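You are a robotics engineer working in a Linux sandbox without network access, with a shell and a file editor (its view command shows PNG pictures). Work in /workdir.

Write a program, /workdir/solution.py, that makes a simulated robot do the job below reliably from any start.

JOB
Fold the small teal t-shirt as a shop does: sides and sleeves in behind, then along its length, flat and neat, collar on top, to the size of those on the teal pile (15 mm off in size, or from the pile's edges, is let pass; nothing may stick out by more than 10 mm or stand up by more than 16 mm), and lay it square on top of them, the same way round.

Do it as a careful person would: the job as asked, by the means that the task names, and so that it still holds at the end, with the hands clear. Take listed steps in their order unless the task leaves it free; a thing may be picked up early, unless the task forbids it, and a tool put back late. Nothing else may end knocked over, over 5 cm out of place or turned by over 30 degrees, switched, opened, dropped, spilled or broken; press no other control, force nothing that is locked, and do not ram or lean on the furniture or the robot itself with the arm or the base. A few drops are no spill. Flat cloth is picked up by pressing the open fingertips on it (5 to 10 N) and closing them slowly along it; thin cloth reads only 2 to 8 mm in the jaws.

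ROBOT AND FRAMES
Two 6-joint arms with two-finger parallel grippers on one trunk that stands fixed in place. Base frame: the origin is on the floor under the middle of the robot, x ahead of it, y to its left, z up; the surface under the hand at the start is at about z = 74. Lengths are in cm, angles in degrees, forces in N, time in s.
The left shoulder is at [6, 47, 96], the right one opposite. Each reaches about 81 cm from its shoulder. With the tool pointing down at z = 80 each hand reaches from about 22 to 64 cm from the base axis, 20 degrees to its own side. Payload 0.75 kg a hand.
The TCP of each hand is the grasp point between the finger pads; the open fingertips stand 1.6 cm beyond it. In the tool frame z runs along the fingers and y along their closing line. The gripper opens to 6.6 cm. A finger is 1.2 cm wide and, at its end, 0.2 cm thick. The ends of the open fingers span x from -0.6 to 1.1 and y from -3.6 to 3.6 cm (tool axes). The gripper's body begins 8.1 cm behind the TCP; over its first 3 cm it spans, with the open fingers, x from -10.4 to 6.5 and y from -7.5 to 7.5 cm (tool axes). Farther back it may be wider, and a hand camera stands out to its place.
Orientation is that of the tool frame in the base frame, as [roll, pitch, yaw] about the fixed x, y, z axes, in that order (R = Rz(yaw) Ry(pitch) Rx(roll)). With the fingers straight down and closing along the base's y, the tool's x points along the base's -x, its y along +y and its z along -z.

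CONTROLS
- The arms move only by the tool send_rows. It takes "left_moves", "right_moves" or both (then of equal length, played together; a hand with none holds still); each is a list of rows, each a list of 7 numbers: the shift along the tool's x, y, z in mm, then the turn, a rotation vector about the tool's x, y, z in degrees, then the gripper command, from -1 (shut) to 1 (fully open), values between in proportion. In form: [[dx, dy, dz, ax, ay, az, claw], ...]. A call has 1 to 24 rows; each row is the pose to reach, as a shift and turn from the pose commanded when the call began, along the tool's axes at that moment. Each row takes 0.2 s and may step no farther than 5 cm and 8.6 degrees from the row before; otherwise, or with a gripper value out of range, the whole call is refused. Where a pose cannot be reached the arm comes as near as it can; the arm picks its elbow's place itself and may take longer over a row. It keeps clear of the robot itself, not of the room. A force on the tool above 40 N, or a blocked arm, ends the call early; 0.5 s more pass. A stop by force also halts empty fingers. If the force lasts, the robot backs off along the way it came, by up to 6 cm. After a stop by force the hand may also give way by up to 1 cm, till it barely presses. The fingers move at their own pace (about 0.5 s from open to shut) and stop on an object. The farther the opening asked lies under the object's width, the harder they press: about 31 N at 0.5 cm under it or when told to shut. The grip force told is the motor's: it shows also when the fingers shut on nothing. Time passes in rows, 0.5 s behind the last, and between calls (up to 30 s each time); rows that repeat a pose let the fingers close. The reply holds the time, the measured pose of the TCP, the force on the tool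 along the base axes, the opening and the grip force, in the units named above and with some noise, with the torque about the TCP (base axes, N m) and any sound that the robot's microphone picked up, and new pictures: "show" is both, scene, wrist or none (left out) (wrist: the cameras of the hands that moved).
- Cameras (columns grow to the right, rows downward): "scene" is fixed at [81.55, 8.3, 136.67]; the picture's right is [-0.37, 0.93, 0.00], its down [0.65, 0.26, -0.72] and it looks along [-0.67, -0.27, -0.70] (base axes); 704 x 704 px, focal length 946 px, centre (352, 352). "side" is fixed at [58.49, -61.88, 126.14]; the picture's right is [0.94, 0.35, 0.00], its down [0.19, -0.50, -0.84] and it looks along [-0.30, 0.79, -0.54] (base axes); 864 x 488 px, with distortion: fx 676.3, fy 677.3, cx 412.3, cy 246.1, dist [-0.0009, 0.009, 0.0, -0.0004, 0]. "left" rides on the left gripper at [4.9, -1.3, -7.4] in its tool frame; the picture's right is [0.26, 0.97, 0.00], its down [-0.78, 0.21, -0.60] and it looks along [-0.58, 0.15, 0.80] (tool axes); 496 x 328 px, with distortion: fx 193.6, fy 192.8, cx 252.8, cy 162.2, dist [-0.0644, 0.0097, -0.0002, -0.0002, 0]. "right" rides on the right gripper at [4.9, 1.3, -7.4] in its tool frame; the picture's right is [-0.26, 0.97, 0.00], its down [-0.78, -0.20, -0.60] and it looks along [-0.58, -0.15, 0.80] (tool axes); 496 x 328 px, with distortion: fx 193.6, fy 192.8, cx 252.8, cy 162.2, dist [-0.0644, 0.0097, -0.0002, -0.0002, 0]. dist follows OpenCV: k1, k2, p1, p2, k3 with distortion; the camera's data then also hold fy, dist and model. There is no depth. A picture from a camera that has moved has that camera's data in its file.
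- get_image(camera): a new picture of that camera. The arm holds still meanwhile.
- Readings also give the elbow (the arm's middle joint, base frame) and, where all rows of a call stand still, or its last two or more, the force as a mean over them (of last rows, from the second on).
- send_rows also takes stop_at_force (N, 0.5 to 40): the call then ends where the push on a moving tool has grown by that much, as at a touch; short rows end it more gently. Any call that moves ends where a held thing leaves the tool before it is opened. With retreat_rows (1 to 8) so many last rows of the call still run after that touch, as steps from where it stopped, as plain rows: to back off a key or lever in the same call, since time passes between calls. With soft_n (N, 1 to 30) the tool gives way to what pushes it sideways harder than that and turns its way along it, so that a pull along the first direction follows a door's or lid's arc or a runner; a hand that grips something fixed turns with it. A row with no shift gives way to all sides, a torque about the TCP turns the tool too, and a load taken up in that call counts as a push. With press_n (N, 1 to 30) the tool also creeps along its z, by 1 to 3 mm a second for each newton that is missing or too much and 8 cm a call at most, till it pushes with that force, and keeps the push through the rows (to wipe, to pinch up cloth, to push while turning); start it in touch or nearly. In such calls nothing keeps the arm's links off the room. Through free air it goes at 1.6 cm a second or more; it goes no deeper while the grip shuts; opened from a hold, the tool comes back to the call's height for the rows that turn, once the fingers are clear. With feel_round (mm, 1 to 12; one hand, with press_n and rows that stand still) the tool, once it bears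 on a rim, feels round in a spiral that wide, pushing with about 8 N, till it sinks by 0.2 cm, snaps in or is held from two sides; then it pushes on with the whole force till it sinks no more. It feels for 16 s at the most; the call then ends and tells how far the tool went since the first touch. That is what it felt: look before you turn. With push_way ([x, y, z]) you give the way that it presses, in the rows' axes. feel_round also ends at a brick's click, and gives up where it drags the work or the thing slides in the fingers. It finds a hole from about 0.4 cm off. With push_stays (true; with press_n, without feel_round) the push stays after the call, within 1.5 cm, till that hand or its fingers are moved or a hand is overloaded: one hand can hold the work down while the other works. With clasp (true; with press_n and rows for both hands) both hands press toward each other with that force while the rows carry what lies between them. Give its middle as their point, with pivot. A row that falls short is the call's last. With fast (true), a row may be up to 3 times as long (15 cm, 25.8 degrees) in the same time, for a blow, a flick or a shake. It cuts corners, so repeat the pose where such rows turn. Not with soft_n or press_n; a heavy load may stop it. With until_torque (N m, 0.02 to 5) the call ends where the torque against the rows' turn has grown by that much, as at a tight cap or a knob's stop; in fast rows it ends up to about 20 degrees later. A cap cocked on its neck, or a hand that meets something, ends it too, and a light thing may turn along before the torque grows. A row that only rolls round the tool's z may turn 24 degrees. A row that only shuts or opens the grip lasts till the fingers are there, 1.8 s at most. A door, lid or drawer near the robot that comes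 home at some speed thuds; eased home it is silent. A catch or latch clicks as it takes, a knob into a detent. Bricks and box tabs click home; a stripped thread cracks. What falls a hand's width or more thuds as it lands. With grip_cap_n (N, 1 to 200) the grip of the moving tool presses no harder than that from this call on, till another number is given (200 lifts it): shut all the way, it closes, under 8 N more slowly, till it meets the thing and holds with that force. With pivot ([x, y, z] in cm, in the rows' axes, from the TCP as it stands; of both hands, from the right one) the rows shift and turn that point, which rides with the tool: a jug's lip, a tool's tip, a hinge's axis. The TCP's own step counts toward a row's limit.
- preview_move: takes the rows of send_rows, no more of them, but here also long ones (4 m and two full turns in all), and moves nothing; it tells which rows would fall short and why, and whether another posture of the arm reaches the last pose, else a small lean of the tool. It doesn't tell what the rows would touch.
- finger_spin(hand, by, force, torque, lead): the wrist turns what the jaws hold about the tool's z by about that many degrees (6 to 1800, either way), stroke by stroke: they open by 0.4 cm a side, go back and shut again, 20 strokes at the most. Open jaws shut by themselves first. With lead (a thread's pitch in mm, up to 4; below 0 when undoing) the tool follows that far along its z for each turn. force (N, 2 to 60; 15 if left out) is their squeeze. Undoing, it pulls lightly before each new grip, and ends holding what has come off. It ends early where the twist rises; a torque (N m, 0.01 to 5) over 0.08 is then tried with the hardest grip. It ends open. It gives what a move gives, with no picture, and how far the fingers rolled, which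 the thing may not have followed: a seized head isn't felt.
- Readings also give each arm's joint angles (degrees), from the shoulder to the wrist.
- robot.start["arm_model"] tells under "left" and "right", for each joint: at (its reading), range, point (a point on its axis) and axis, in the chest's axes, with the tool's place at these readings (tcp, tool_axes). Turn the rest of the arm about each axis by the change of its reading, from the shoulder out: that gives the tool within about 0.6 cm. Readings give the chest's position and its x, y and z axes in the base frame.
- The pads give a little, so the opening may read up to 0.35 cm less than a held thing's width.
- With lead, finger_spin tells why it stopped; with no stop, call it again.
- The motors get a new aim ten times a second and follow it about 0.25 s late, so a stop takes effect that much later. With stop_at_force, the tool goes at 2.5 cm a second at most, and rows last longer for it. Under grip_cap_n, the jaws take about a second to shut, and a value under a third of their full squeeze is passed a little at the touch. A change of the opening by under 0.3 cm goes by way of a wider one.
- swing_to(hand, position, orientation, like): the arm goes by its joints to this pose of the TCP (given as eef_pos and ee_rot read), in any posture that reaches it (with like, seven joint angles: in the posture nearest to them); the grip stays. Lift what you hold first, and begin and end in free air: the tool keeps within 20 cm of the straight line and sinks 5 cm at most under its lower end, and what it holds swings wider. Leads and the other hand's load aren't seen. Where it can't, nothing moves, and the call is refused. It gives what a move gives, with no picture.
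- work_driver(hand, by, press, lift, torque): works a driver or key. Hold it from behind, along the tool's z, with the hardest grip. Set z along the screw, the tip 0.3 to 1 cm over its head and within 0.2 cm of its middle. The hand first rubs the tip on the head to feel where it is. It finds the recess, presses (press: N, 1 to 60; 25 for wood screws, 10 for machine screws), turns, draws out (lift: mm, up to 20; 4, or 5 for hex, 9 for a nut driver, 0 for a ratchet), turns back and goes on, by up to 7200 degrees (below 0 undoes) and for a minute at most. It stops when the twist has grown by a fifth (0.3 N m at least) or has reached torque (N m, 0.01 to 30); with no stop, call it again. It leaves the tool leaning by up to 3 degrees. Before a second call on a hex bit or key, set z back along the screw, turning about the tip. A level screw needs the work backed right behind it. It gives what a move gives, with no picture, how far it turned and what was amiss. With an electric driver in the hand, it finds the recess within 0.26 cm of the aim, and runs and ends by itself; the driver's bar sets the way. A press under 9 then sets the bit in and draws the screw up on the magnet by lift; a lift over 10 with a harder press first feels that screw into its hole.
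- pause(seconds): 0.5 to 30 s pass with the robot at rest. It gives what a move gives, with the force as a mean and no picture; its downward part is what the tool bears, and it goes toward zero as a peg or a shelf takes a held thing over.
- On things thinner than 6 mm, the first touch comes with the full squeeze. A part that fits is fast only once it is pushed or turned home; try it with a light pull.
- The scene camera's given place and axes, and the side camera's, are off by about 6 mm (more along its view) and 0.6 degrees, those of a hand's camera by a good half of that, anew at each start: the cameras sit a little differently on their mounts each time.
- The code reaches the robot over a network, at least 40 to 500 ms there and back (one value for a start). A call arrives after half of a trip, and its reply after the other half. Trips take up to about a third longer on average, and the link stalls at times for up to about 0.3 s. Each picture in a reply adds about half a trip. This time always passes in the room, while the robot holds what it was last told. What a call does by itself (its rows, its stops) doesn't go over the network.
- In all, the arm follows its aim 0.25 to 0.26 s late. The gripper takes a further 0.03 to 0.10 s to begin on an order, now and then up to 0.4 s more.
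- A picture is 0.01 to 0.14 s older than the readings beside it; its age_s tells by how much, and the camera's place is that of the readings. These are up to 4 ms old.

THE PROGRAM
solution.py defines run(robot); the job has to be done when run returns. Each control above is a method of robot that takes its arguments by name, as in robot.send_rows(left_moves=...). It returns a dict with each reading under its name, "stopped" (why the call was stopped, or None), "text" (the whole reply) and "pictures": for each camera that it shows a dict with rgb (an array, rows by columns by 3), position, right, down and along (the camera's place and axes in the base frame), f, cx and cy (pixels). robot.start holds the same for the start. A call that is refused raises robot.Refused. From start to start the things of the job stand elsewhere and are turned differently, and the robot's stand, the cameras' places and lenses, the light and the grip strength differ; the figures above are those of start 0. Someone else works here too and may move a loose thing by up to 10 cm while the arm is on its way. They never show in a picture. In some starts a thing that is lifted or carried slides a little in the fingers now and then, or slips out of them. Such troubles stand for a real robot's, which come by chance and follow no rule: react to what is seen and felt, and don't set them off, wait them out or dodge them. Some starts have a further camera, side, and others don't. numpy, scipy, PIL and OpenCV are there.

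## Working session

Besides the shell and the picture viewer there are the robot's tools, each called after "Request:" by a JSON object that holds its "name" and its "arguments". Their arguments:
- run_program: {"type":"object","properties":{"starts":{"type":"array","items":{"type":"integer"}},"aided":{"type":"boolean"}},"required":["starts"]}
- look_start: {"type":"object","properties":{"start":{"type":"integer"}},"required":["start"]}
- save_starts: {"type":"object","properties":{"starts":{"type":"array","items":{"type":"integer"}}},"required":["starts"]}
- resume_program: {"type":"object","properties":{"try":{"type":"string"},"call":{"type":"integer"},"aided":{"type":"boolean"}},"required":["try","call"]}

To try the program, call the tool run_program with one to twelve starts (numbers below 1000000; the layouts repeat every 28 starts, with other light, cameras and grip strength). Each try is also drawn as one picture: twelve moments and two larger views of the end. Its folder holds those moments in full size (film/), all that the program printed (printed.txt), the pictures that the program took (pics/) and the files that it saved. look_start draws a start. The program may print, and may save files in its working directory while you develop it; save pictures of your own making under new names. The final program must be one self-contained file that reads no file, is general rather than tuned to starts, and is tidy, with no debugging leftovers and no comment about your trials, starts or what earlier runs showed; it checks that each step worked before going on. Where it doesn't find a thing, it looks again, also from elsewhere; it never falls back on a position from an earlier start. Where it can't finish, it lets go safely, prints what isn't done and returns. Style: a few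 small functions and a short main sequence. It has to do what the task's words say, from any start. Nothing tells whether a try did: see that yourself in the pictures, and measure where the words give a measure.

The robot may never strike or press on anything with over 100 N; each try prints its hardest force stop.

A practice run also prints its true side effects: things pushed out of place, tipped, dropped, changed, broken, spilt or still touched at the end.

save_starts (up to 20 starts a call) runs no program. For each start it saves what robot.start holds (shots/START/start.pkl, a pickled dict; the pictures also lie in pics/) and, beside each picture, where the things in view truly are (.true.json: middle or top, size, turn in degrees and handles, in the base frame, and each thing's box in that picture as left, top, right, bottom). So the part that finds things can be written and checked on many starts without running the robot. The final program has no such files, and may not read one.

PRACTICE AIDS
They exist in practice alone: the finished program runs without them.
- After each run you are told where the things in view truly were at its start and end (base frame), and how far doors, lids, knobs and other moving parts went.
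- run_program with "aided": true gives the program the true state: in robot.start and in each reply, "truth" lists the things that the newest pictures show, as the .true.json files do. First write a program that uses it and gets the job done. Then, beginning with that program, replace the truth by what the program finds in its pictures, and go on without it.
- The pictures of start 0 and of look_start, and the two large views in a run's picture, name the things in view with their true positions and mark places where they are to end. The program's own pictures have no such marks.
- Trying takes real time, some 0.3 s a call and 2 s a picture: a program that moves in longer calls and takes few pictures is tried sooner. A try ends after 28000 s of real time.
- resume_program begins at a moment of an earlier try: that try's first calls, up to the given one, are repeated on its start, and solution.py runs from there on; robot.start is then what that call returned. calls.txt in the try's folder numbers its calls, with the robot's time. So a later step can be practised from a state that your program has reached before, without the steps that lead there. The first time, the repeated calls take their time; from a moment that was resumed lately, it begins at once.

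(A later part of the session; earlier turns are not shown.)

View /workdir/tmp/ov0.png

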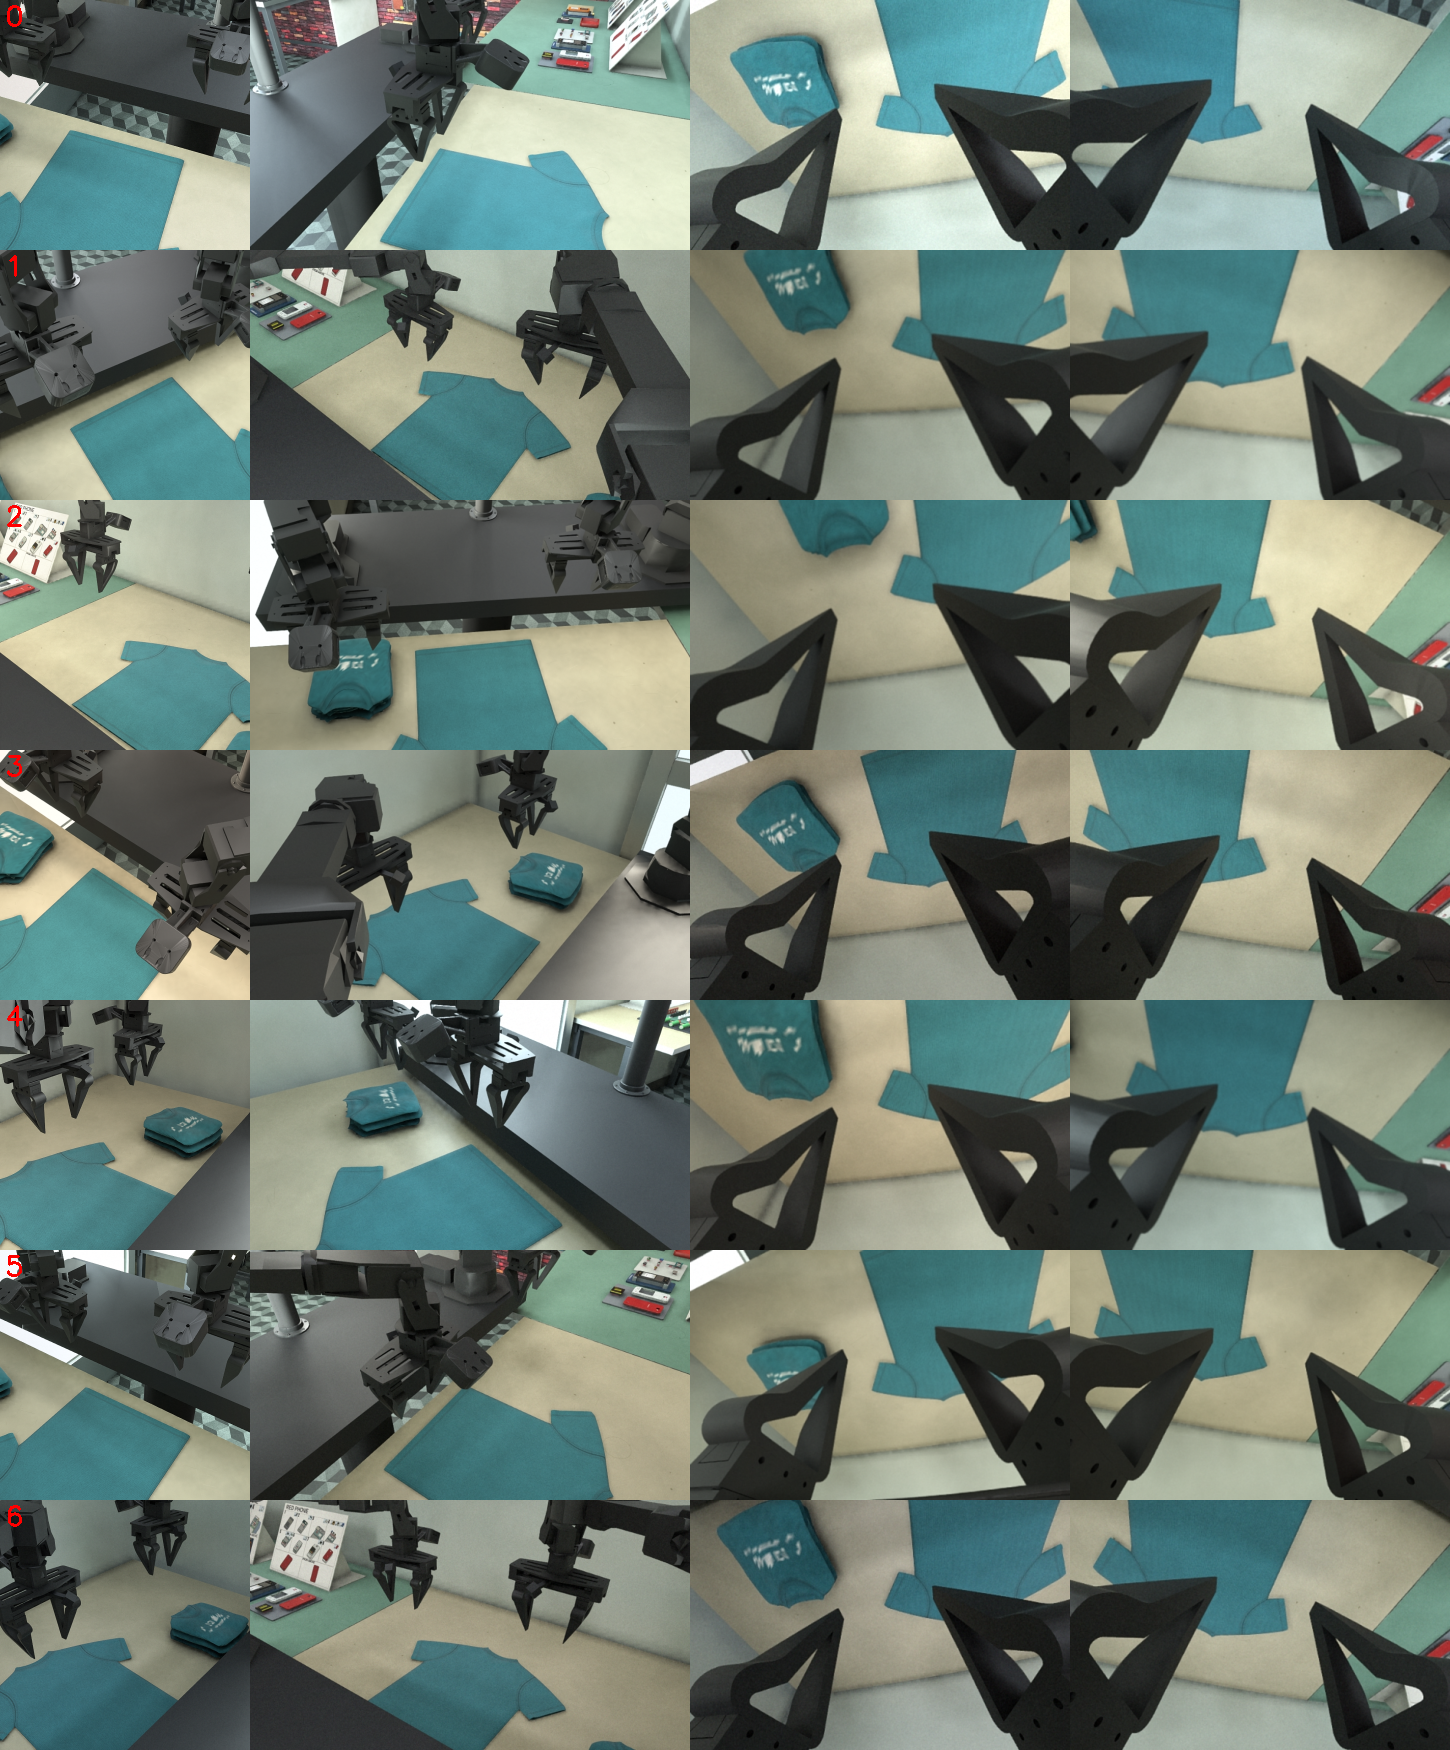

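View /workdir/tmp/ov1.png

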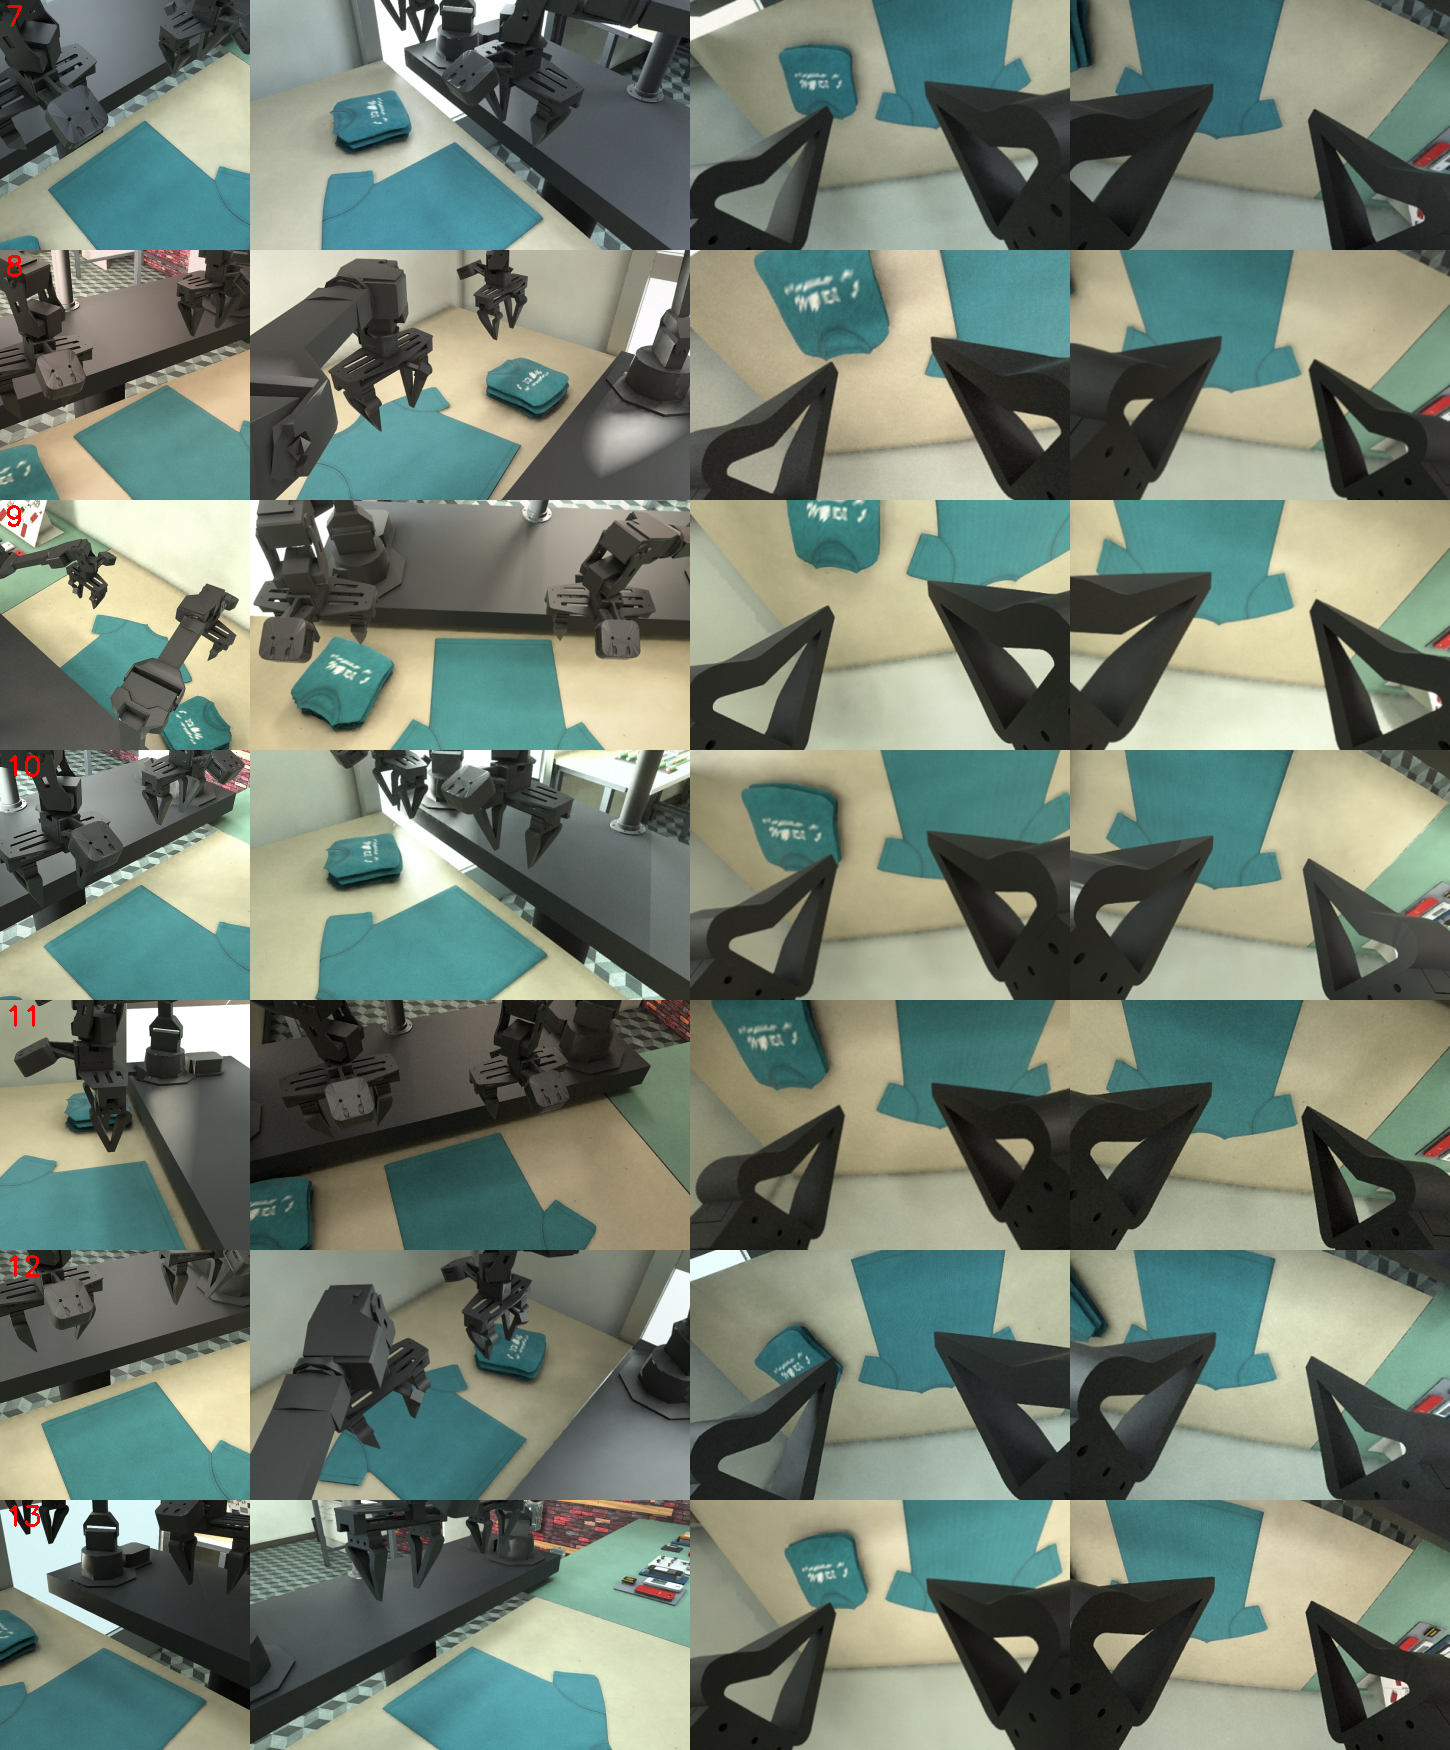

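View /workdir/tmp/ov2.png

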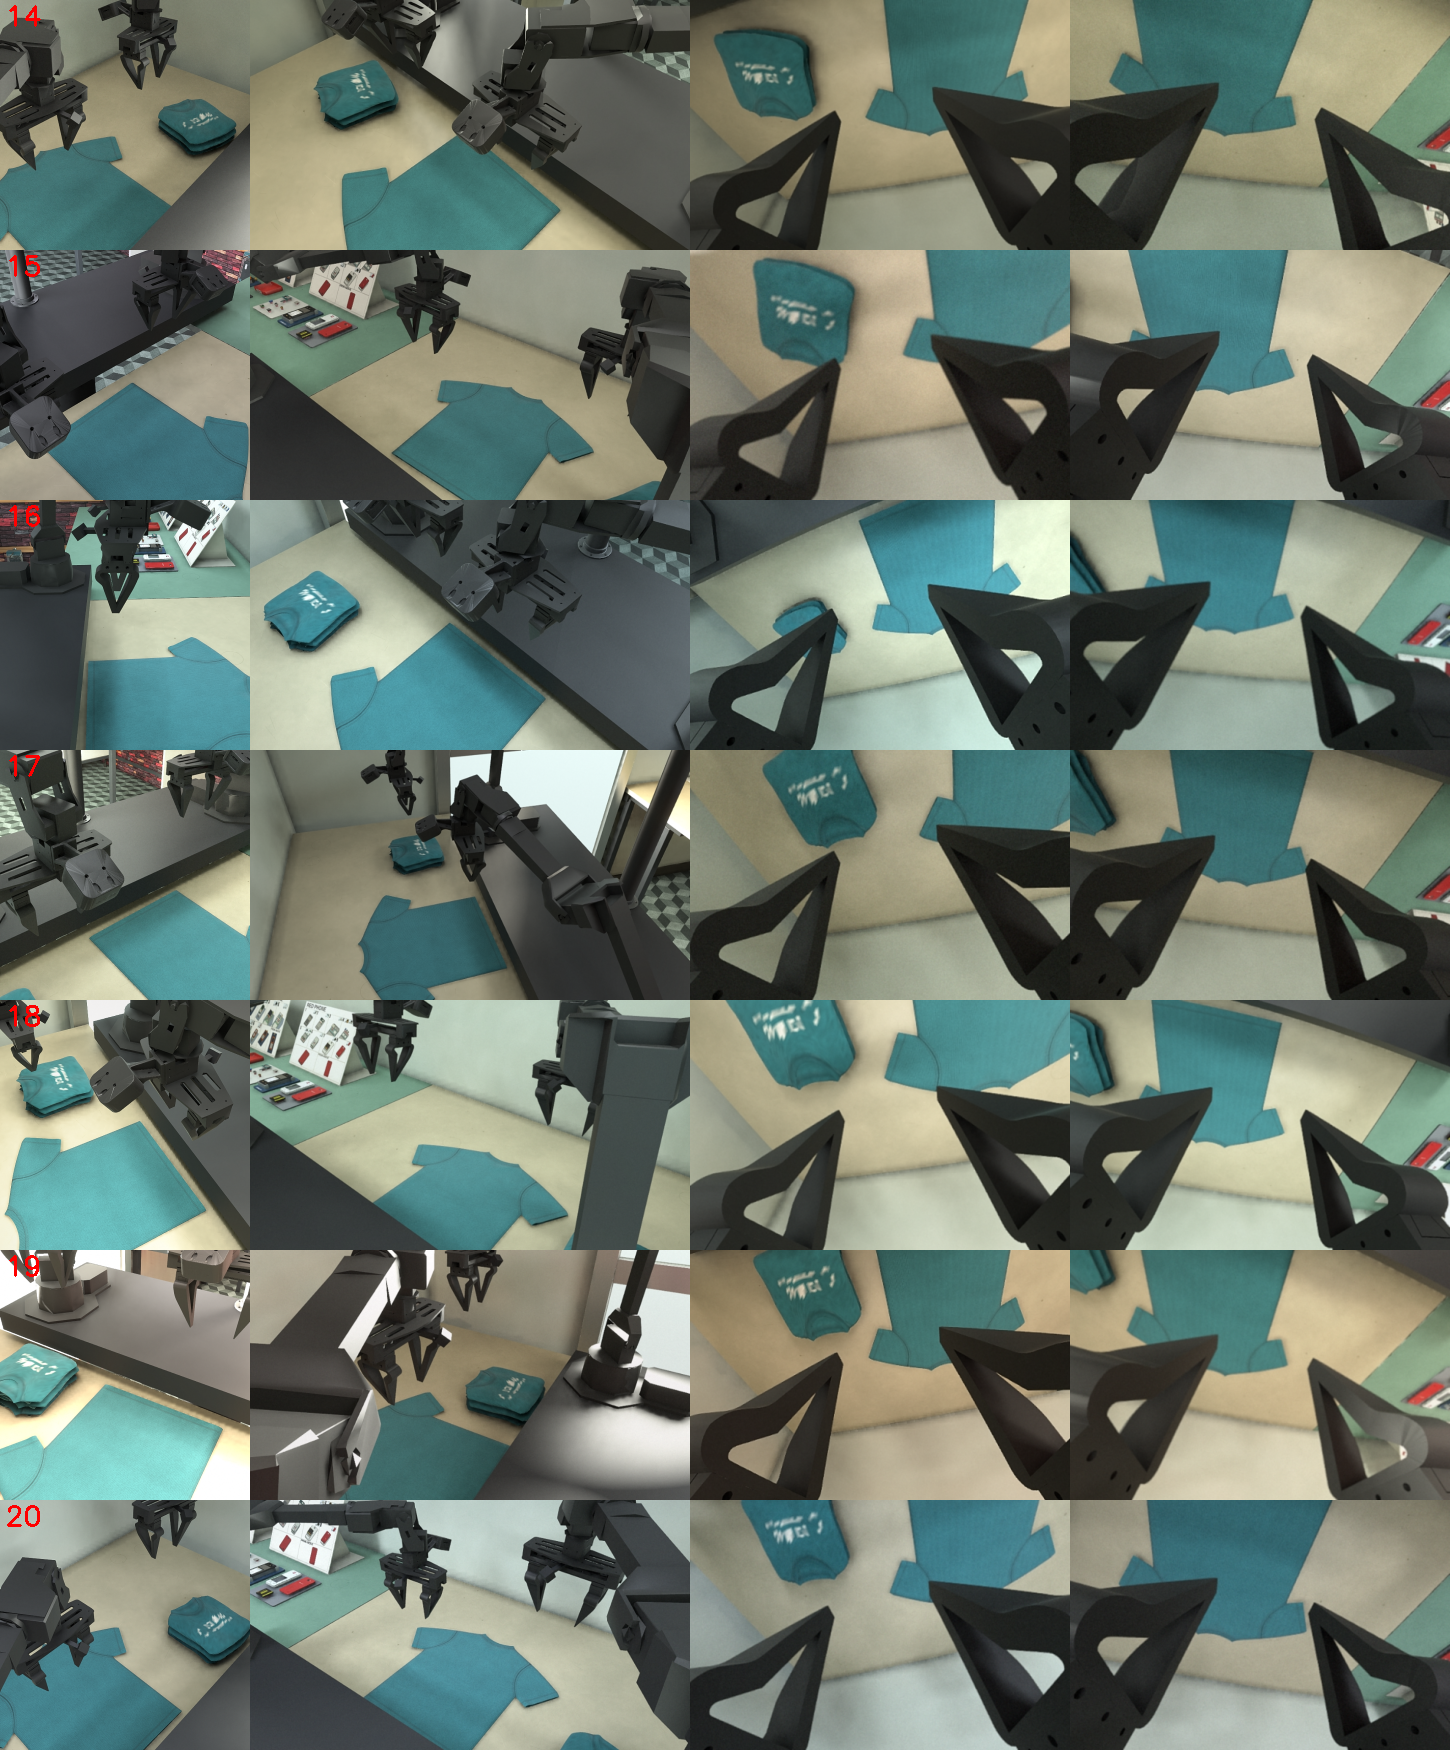

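View /workdir/tmp/ov3.png

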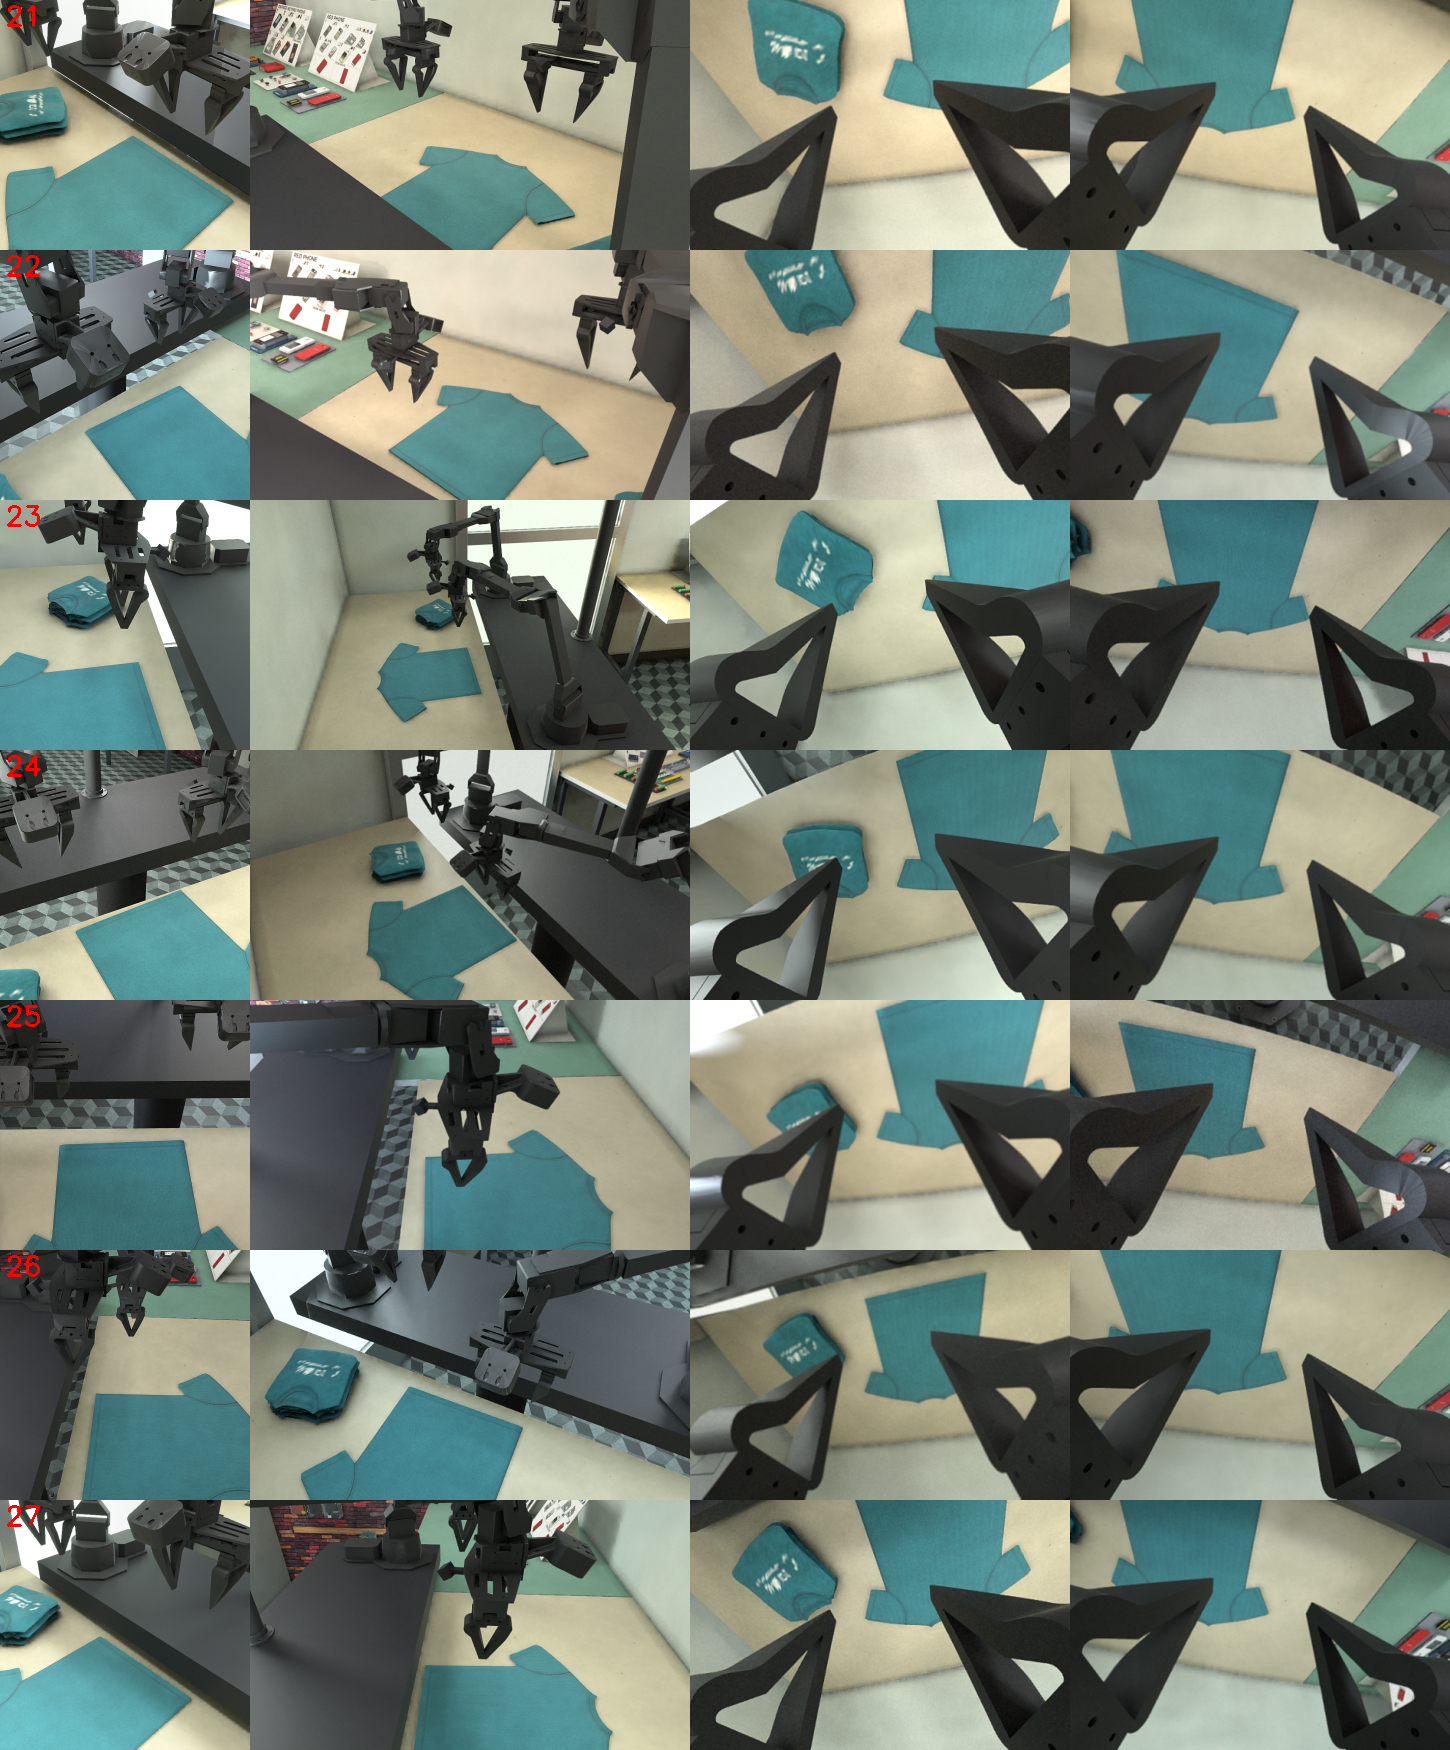

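```bash
cd /workdir && mkdir -p dev && cat > dev/lib0.py <<'E'
import time, pickle
import numpy as np, cv2
from scipy.spatial.transform import Rotation as Rot, Slerp
DOWN = np.diag([-1.0, 1.0, -1.0])
SH = {'left': np.array([6, 47, 96.]), 'right': np.array([6, -47, 96.])}
def ori(yaw=0, lean=0, az=0):
    a = np.radians(az)
    return Rot.from_rotvec(np.radians(lean) * np.array([np.sin(a), -np.cos(a), 0])).as_matrix() @ Rot.from_euler('z', yaw, degrees=True).as_matrix() @ DOWN
class Bot:
    def __init__(s, robot):
        s.r = robot; s.last = robot.start; s.log = []
        s.cmd = {h: s.meas(h) for h in SH}; s.grip = {h: s.last[h+'_finger_gap']/3.3-1 if s.last[h+'_finger_gap']<6.5 else 1.0 for h in SH}; s.t0 = time.time()
    def meas(s, h):
        return np.array(s.last[h + '_eef_pos'], float), Rot.from_euler('xyz', s.last[h + '_ee_rot'], degrees=True).as_matrix()
    def note(s, tag, r, hands=SH):
        if 'left_eef_pos' in r: s.last = r
        s.log.append((tag, r, dict(s.cmd)))
        print(f"[{len(s.log)}] {tag} real={time.time()-s.t0:.0f} clock={r.get('clock')} stopped={r.get('stopped')}")
        for h in hands:
            print('    ', h, 'cmd', s.cmd[h][0].round(2), 'pos', r.get(h+'_eef_pos'), 'rot', r.get(h+'_ee_rot'), 'F', r.get(h+'_wrist_force'), 'gap', r.get(h+'_finger_gap'), r.get(h+'_finger_force'))
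        return r
    def swing(s, h, p, R):
        r = s.r.swing_to(hand=h, position=list(map(float, p)), orientation=Rot.from_matrix(R).as_euler('xyz', degrees=True).tolist())
        s.cmd[h] = (np.array(p, float), R)
        return s.note('swing', r, [h])
    def rows(s, paths, tag='rows', **kw):
        n = len(next(iter(paths.values())))
        for i in range(0, n, 24):
            a = {}
            for h, path in paths.items():
                p0, R0 = s.cmd[h]
                a[h + '_moves'] = [[*map(float, R0.T @ (p - p0) * 10), *map(float, Rot.from_matrix(R0.T @ R).as_rotvec(degrees=True)), float(g)] for p, R, g in path[i:i+24]]
                p, R, g = path[i:i+24][-1]; s.cmd[h] = (p, R); s.grip[h] = g
            r = s.note(tag, s.r.send_rows(**a, **kw), paths)
        return r
    def line(s, h, p=None, R=None, g=None, n=None, step=3.0):
        p0, R0 = s.cmd[h]; g0 = s.grip[h]
        p = p0 if p is None else np.array(p, float); R = R0 if R is None else R; g = g0 if g is None else g
        w = Rot.from_matrix(R0.T @ R).as_rotvec()
        n = n or int(max(1, np.ceil(np.linalg.norm(p - p0) / step), np.ceil(np.degrees(np.linalg.norm(w)) / 8)))
        return [(p0 + (p - p0) * t, R0 @ Rot.from_rotvec(w * t).as_matrix(), g0 + (g - g0) * t) for t in np.arange(1, n + 1) / n]
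    def go(s, h, p=None, R=None, g=None, n=None, step=3.0, tag='go', **kw):
        return s.rows({h: s.line(h, p, R, g, n, step)}, tag, **kw)
    def pic(s, *cams):
        for c in cams:
            try: s.note('pic ' + c, s.r.get_image(camera=c), [])
            except s.r.Refused as e: print('refused', e)
    def save(s):
        pickle.dump(s.log, open('log.pkl', 'wb'))
E
cat > dev/e1.py <<'E'
def run(robot):
    b = Bot(robot)
    try:
        print(robot.start['truth'])
        print(robot.preview_move(right_moves=[[0,0,0,0,0,0,1],[-600,0,0,0,0,0,1]]))
        r = b.swing('right', [35,-18,110], ori(0,-15,0)); print(r['text']); print(r.keys())
        b.swing('left', [35,18,110], ori(0,-15,0))
        b.pic('left','right','scene','side'); print({k:v for k,v in b.log[-1][1].items() if k!='pictures'})
        sh = robot.start['truth']; sh = sh['things'] if isinstance(sh, dict) else sh
        c = np.array(sh[0]['own_corners'][0])
        p = c + [2.5, 1.5, 0]
        b.go('right', [p[0], p[1], 79], ori(0), 0.2)
        b.pic('right')
        r = b.go('right', [p[0], p[1], 76.5])
        r = b.go('right', n=8, press_n=6, tag='press'); print(r['text'])
        print(robot.preview_move(right_moves=[[0,0,0,0,0,0,1],[-600,0,0,0,0,0,1]])['text'])
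        b.pic('right')
        r = b.go('right', g=-1, n=8, press_n=6, tag='pinch'); print(r['text'])
        b.pic('right', 'side')
        b.go('right', b.cmd['right'][0] + [0, 3, 5], step=1)
        b.pic('right', 'side', 'left')
        b.go('right', b.cmd['right'][0] + [0, 6.5, -3], step=1)
        b.pic('right', 'side', 'left')
        b.go('right', g=0, n=3)
        b.go('right', b.cmd['right'][0] + [0, 0, 15])
        b.pic('right', 'side', 'left')
    finally:
        b.save()
E
cat dev/lib0.py dev/e1.py > solution.py
```

```text
(no output)
```

Request:
{"name": "run_program", "arguments": {"starts": [3], "aided": true}}

```text
start 3: the program ran to its end; ended at 39 s after 29 calls; force stops 0; side effects: none; picture: runs/004_start3/film.png
truly, at the start (base frame, cm): small teal t-shirt middle [44.9, -2.0, 74.2], its own corners (two of the hem, then the upper outer ends) [[24.9, -17.8, 74.2], [23.9, 12.4, 74.3], [54.2, 21.4, 74.3], [55.8, -24.6, 74.3]], the middle of its top edge [62.9, -1.4, 74.2], 100% lying open; folded teal t-shirt middle [35.8, -37.5, 79.1], turned -80.0 degrees; folded teal t-shirt middle [35.2, -37.3, 77.0], turned -79.0 degrees; folded teal t-shirt middle [35.9, -37.7, 75.0], turned -81.0 degrees
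truly, at the end (base frame, cm): small teal t-shirt middle [43.8, -2.2, 74.4], its own corners (two of the hem, then the upper outer ends) [[25.0, -6.8, 75.5], [22.5, 10.1, 74.2], [52.5, 20.6, 74.2], [52.3, -23.9, 74.2]], the middle of its top edge [61.9, -1.9, 74.2], 92% lying open; folded teal t-shirt middle [35.8, -37.5, 79.1], turned -80.0 degrees; folded teal t-shirt middle [35.2, -37.3, 77.0], turned -79.0 degrees; folded teal t-shirt middle [35.9, -37.7, 75.0], turned -81.0 degrees
0.0, -230.0]
chest position: [0.01, 0.01, 96.0]
chest axes: [[1.0, 0.0, 0.0001], [0.0, 1.0, -0.0001], [-0.0001, 0.0001, 1.0]]
right hand would fall short: row 2 (row 2: joint 2 at its end (1 is at the shoulder); short by 30.0 cm and 0.0 degrees; no clear posture reaches the last pose from here)
[11] pic right real=32 clock=None stopped=None
[12] pinch real=60 clock=16.9 stopped=None
     right cmd [ 27.4 -16.3  76.5] pos [27.44, -16.14, 75.93] rot [179.7, 0.1, -179.6] F [-0.2, 0.0, 9.8] gap 0.33 25.0
clock: 16.9
left_eef_pos: [35.08, 17.99, 109.4]
left_ee_rot: [179.4, -15.6, -179.8]
left_wrist_force: [-4.2, 3.3, -2.4]
left_mean force: [-5.09, 4.16, -3.08]
left_ft_torque: [-0.05, -0.11, 0.04]
left_finger_gap: 6.6
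left_finger_force: 0.1
left_joint angles: [40.3, 20.0, 0.0, 57.5, 10.6, 114.6, 43.7]
left_elbow: [18.12, 36.71, 122.1]
right_eef_pos: [27.44, -16.14, 75.93]
right_ee_rot: [179.7, 0.1, -179.6]
right_wrist_force: [-0.2, 0.0, 9.8]
right_mean force: [-0.1, 0.84, 10.23]
right_ft_torque: [0.2, -0.08, 0.1]
right_finger_gap: 0.33
right_finger_force: 25.0
right_joint angles: [55.1, 27.8, 0.0, 114.8, 0.3, 37.1, 54.5]
right_elbow: [16.99, -31.2, 119.69]
right joints allow a turn about the tool's z of: [120.0, -230.0]
chest position: [0.01, 0.01, 96.0]
chest axes: [[1.0, 0.0, 0.0001], [0.0, 1.0, -0.0001], [-0.0001, 0.0001, 1.0]]
[13] pic right real=63 clock=None stopped=None
[14] pic side real=67 clock=None stopped=None
[15] go real=84 clock=19.8 stopped=None
     right cmd [ 27.4 -13.3  81.5] pos [27.03, -14.22, 79.44] rot [-178.2, -1.2, -180.0] F [-0.6, -0.8, -7.2] gap 0.3 24.5
[16] pic right real=88 clock=None stopped=None
[17] pic side real=93 clock=None stopped=None
[18] pic left real=99 clock=None stopped=None
[19] go real=126 clock=23.4 stopped=None
     right cmd [27.4 -6.8 78.5] pos [27.3, -7.48, 77.36] rot [-179.3, -0.5, -180.0] F [-5.1, -8.6, 2.2] gap 0.3 25.2
[20] pic right real=130 clock=None stopped=None
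[21] pic side real=133 clock=None stopped=None
[22] pic left real=137 clock=None stopped=None
[23] go real=178 clock=36.0 stopped=None
     right cmd [27.4 -6.8 78.5] pos [27.28, -7.36, 77.27] rot [-179.2, -0.2, 179.7] F [-2.5, -5.3, 1.2] gap 3.33 0.0
[24] go real=185 clock=37.9 stopped=None
     right cmd [27.4 -6.8 93.5] pos [27.27, -7.34, 90.98] rot [-177.8, -0.8, 179.7] F [0.3, -0.6, -5.6] gap 3.33 0.0
[25] pic right real=186 clock=None stopped=None
[26] pic side real=188 clock=None stopped=None
[27] pic left real=188 clock=None stopped=None
```

```bash
cd /workdir; ls -R runs/004_start3; cat runs/004_start3/calls.txt | cut -c1-200; head -90 runs/004_start3/printed.txt | cut -c1-900 | grep -v '^left_\|^chest'
```

```text
runs/004_start3:
calls.txt
film
film.png
log.pkl
pics
printed.txt
solution.py

runs/004_start3/film:
00_0s.png
01_4s.png
02_4s.png
03_10s.png
04_10s.png
05_17s.png
06_17s.png
07_23s.png
08_23s.png
09_36s.png
10_36s.png
11_39s.png

runs/004_start3/pics:
000_left.json
000_left.png
000_right.json
000_right.png
000_scene.json
000_scene.png
000_side.json
000_side.png
004_left.json
004_left.png
005_right.json
005_right.png
006_scene.json
006_scene.png
007_side.json
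007_side.png
009_right.json
009_right.png
014_right.json
014_right.png
017_right.json
017_right.png
018_side.json
018_side.png
020_right.json
020_right.png
021_side.json
021_side.png
022_left.json
022_left.png
025_right.json
025_right.png
026_side.json
026_side.png
027_left.json
027_left.png
031_right.json
031_right.png
032_side.json
032_side.png
033_left.json
033_left.png
1 0.2 s preview_move
2 1.7 s swing_to
3 3.3 s swing_to
4 3.6 s get_image
5 4.1 s get_image
6 4.5 s get_image
7 4.9 s get_image
8 8.6 s send_rows
9 8.9 s get_image
10 10.1 s send_rows
11 12.4 s send_rows
12 12.8 s preview_move
13 13.1 s get_image
14 16.9 s send_rows
15 17.1 s get_image
16 17.6 s get_image
17 19.8 s send_rows
18 20.1 s get_image
19 20.4 s get_image
20 20.9 s get_image
21 23.4 s send_rows
22 23.8 s get_image
23 24.2 s get_image
24 24.7 s get_image
25 36.0 s send_rows
26 37.9 s send_rows
27 38.2 s get_image
28 38.6 s get_image
29 39.0 s get_image
[{'name': 'small teal t-shirt', 'centre': [44.9, -2.0, 74.2], 'corners': [[54.2, 21.4, 74.3], [23.9, 12.4, 74.3], [24.9, -17.8, 74.2], [55.8, -24.6, 74.3]], 'top_z': 74.8, 'own_corners': [[24.9, -17.8, 74.2], [23.9, 12.4, 74.3], [54.2, 21.4, 74.3], [55.8, -24.6, 74.3]], 'lies_open': 1.0, 'neck': [62.9, -1.4, 74.2]}, {'name': 'folded teal t-shirt', 'centre': [35.8, -37.5, 79.1], 'size': [18.0, 19.9, 2.0], 'yaw': -80.0, 'tilt': 0, 'foot_top_z': [78.1, 80.1]}, {'name': 'folded teal t-shirt', 'centre': [35.2, -37.3, 77.0], 'size': [18.0, 19.9, 2.0], 'yaw': -79.0, 'tilt': 0, 'foot_top_z': [75.8, 78.3]}, {'name': 'folded teal t-shirt', 'centre': [35.9, -37.7, 75.0], 'size': [18.0, 19.9, 2.0], 'yaw': -81.0, 'tilt': 0, 'foot_top_z': [73.7, 76.2]}]
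{'stopped': None, 'text': 'right hand would fall short: row 2 (row 2: the arm is stretched; short by 41.9 cm and 0.0 degrees; no clear posture reaches the last pose from here)', 'right hand would fall short': 'row 2 (row 2: the arm is stretched; short by 41.9 cm and 0.0 degrees; no clear posture reaches the last pose from here)', 'truth': [{'name': 'small teal t-shirt', 'centre': [44.9, -2.0, 74.2], 'corners': [[54.2, 21.4, 74.3], [23.9, 12.4, 74.3], [24.9, -17.8, 74.2], [55.8, -24.6, 74.3]], 'top_z': 74.8, 'own_corners': [[24.9, -17.8, 74.2], [23.9, 12.4, 74.3], [54.2, 21.4, 74.3], [55.8, -24.6, 74.3]], 'lies_open': 1.0, 'neck': [62.9, -1.4, 74.2]}, {'name': 'folded teal t-shirt', 'centre': [35.8, -37.5, 79.1], 'size': [18.0, 19.9, 2.0], 'yaw': -80.0, 'tilt': 0, 'foot_top_z': [78.1, 80.1]}, {'name': 'folded teal t-shirt', 'centre': [35.2, -37.3, 77.0], 'size': [18.0, 19.9, 2.0], 'yaw': 
[1] swing real=2 clock=1.7 stopped=None
     right cmd [ 35. -18. 110.] pos [34.99, -18.05, 109.34] rot [-179.4, -15.4, 179.6] F [-10.7, -8.1, -6.9] gap 6.6 0.1
clock: 1.7
right_eef_pos: [34.99, -18.05, 109.34]
right_ee_rot: [-179.4, -15.4, 179.6]
right_wrist_force: [-10.7, -8.1, -6.9]
right_ft_torque: [0.09, -0.25, -0.07]
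right_finger_gap: 6.6
right_finger_force: 0.1
right_joint angles: [40.3, 19.6, 0.0, 58.3, 10.4, 114.0, 43.9]
right_elbow: [17.9, -36.89, 122.3]
dict_keys(['stopped', 'text', 'clock', 'left_eef_pos', 'left_ee_rot', 'left_wrist_force', 'left_ft_torque', 'left_finger_gap', 'left_finger_force', 'left_joint angles', 'left_elbow', 'right_eef_pos', 'right_ee_rot', 'right_wrist_force', 'right_ft_torque', 'right_finger_gap', 'right_finger_force', 'right_joint angles', 'right_elbow', 'chest position', 'chest axes', 'truth', 'pictures'])
[2] swing real=3 clock=3.3 stopped=None
     left cmd [ 35.  18. 110.] pos [34.99, 18.07, 109.3] rot [179.3, -15.6, -179.8] F [-9.6, 8.6, -7.4] gap 6.6 0.1
[3] pic left real=5 clock=None stopped=None
[4] pic right real=6 clock=None stopped=None
[5] pic scene real=7 clock=None stopped=None
[6] pic side real=9 clock=None stopped=None
{'stopped': None, 'text': 'taken', 'taken': '', 'truth': [{'name': 'small teal t-shirt', 'centre': [44.9, -2.0, 74.2], 'corners': [[54.2, 21.4, 74.3], [23.9, 12.4, 74.3], [24.9, -17.8, 74.2], [55.8, -24.6, 74.3]], 'top_z': 74.8, 'own_corners': [[24.9, -17.8, 74.2], [23.9, 12.4, 74.3], [54.2, 21.4, 74.3], [55.8, -24.6, 74.3]], 'lies_open': 1.0, 'neck': [62.9, -1.4, 74.2]}, {'name': 'folded teal t-shirt', 'centre': [35.8, -37.5, 79.1], 'size': [18.0, 19.9, 2.0], 'yaw': -80.0, 'tilt': 0, 'foot_top_z': [78.1, 80.1]}, {'name': 'folded teal t-shirt', 'centre': [35.2, -37.3, 77.0], 'size': [18.0, 19.9, 2.0], 'yaw': -79.0, 'tilt': 0, 'foot_top_z': [75.8, 78.3]}, {'name': 'folded teal t-shirt', 'centre': [35.9, -37.7, 75.0], 'size': [18.0, 19.9, 2.0], 'yaw': -81.0, 'tilt': 0, 'foot_top_z': [73.7, 76.2]}]}
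[7] go real=13 clock=8.6 stopped=None
     right cmd [ 27.4 -16.3  79. ] pos [27.3, -16.36, 78.87] rot [-179.7, -0.6, 179.9] F [1.6, 1.8, 3.7] gap 3.99 0.1
[8] pic right real=14 clock=None stopped=None
[9] go real=16 clock=10.1 stopped=None
     right cmd [ 27.4 -16.3  76.5] pos [27.29, -16.34, 76.46] rot [-179.7, -0.6, 179.9] F [1.5, 2.7, 3.2] gap 3.99 0.0
[10] press real=27 clock=12.4 stopped=None
     right cmd [ 27.4 -16.3  76.5] pos [27.35, -16.27, 75.91] rot [180.0, -0.4, 179.9] F [-0.5, 0.7, 6.6] gap 3.99 0.1
clock: 12.4
right_eef_pos: [27.35, -16.27, 75.91]
right_ee_rot: [180.0, -0.4, 179.9]
right_wrist_force: [-0.5, 0.7, 6.6]
right_mean force: [-0.14, 0.34, 9.52]
right_ft_torque: [0.31, -0.09, 0.0]
right_finger_gap: 3.99
right_finger_force: 0.1
right_joint angles: [55.0, 27.9, 0.0, 114.8, 0.6, 37.6, 54.5]
right_elbow: [17.1, -31.2, 119.7]
right joints allow a turn about the tool's z of: [120.0, -230.0]
right hand would fall short: row 2 (row 2: joint 2 at its end (1 is at the shoulder); short by 30.0 cm and 0.0 degrees; no clear posture reaches the last pose from here)
[11] pic right real=32 clock=None stopped=None
[12] pinch real=60 clock=16.9 stopped=None
     right cmd [ 27.4 -16.3  76.5] pos [27.44, -16.14, 75.93] rot [179.7, 0.1, -179.6] F [-0.2, 0.0, 9.8] gap 0.33 25.0
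clock: 16.9
right_eef_pos: [27.44, -16.14, 75.93]
right_ee_rot: [179.7, 0.1, -179.6]
right_wrist_force: [-0.2, 0.0, 9.8]
right_mean force: [-0.1, 0.84, 10.23]
right_ft_torque: [0.2, -0.08, 0.1]
right_finger_gap: 0.33
right_finger_force: 25.0
right_joint angles: [55.1, 27.8, 0.0, 114.8, 0.3, 37.1, 54.5]
right_elbow: [16.99, -31.2, 119.69]
right joints allow a turn about the tool's z of: [120.0, -230.0]
[13] pic right real=63 clock=None stopped=None
[14] pic side real=67 clock=None stopped=None
[15] go real=84 clock=19.8 stopped=None
     right cmd [ 27.4 -13.3  81.5] pos [27.03, -14.22, 79.44] rot [-178.2, -1.2, -180.0] F [-0.6, -0.8, -7.2] gap 0.3 24.5
```

View /workdir/runs/004_start3/film.png

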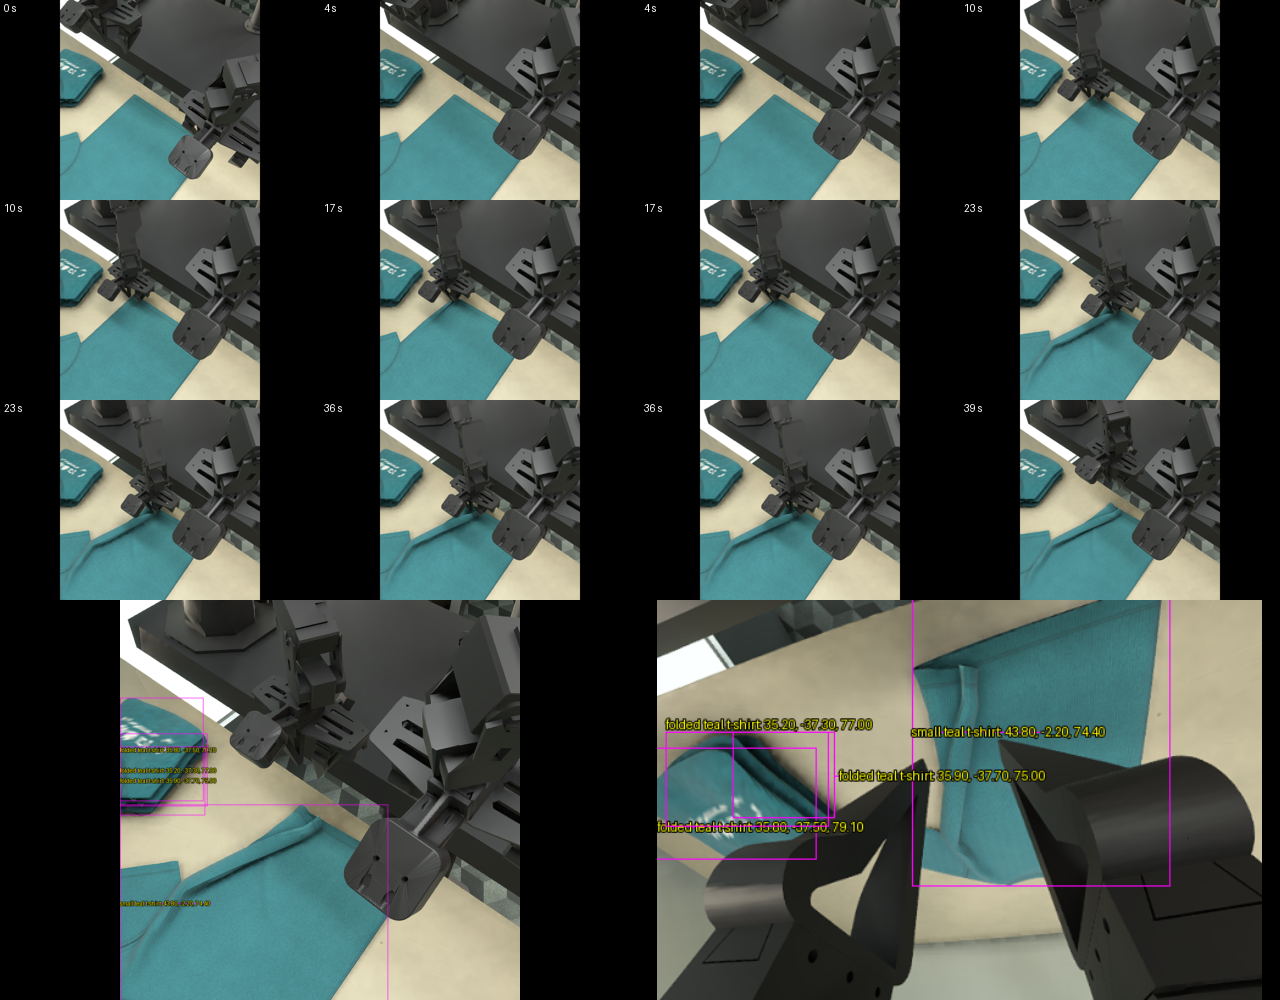

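```bash
cd /workdir && cat > tools/mont.py <<'E'
import sys, glob, cv2, numpy as np, os
# usage: mont.py out cols width files...
out, cols, w = sys.argv[1], int(sys.argv[2]), int(sys.argv[3])
ims=[]
for f in sys.argv[4:]:
    crop=None
    if '@' in f: f,c=f.split('@'); crop=list(map(int,c.split(',')))
    for g in sorted(glob.glob(f)):
        im=cv2.imread(g)
        if crop: im=im[crop[1]:crop[3],crop[0]:crop[2]]
        im=cv2.resize(im,(w,int(im.shape[0]*w/im.shape[1])),interpolation=cv2.INTER_AREA if w<im.shape[1] else cv2.INTER_CUBIC)
        cv2.putText(im,os.path.basename(g)[:-4],(3,14),0,0.5,(0,0,255),1); ims.append(im)
rows=[]
for i in range(0,len(ims),cols):
    r=ims[i:i+cols]; h=max(x.shape[0] for x in r)
    r=[np.pad(x,((0,h-x.shape[0]),(0,0),(0,0))) for x in r]+[np.zeros((h,w,3),np.uint8)]*(cols-len(r))
    rows.append(np.hstack(r))
cv2.imwrite(out,np.vstack(rows))
E
python3 tools/mont.py tmp/m.png 3 496 'runs/004_start3/pics/00[4-9]_[lr]*.png' 'runs/004_start3/pics/0[123]*_[lr]*.png' 'runs/004_start3/pics/0[123]*_side.png@200,200,650,488'
```

```text
(no output)
```

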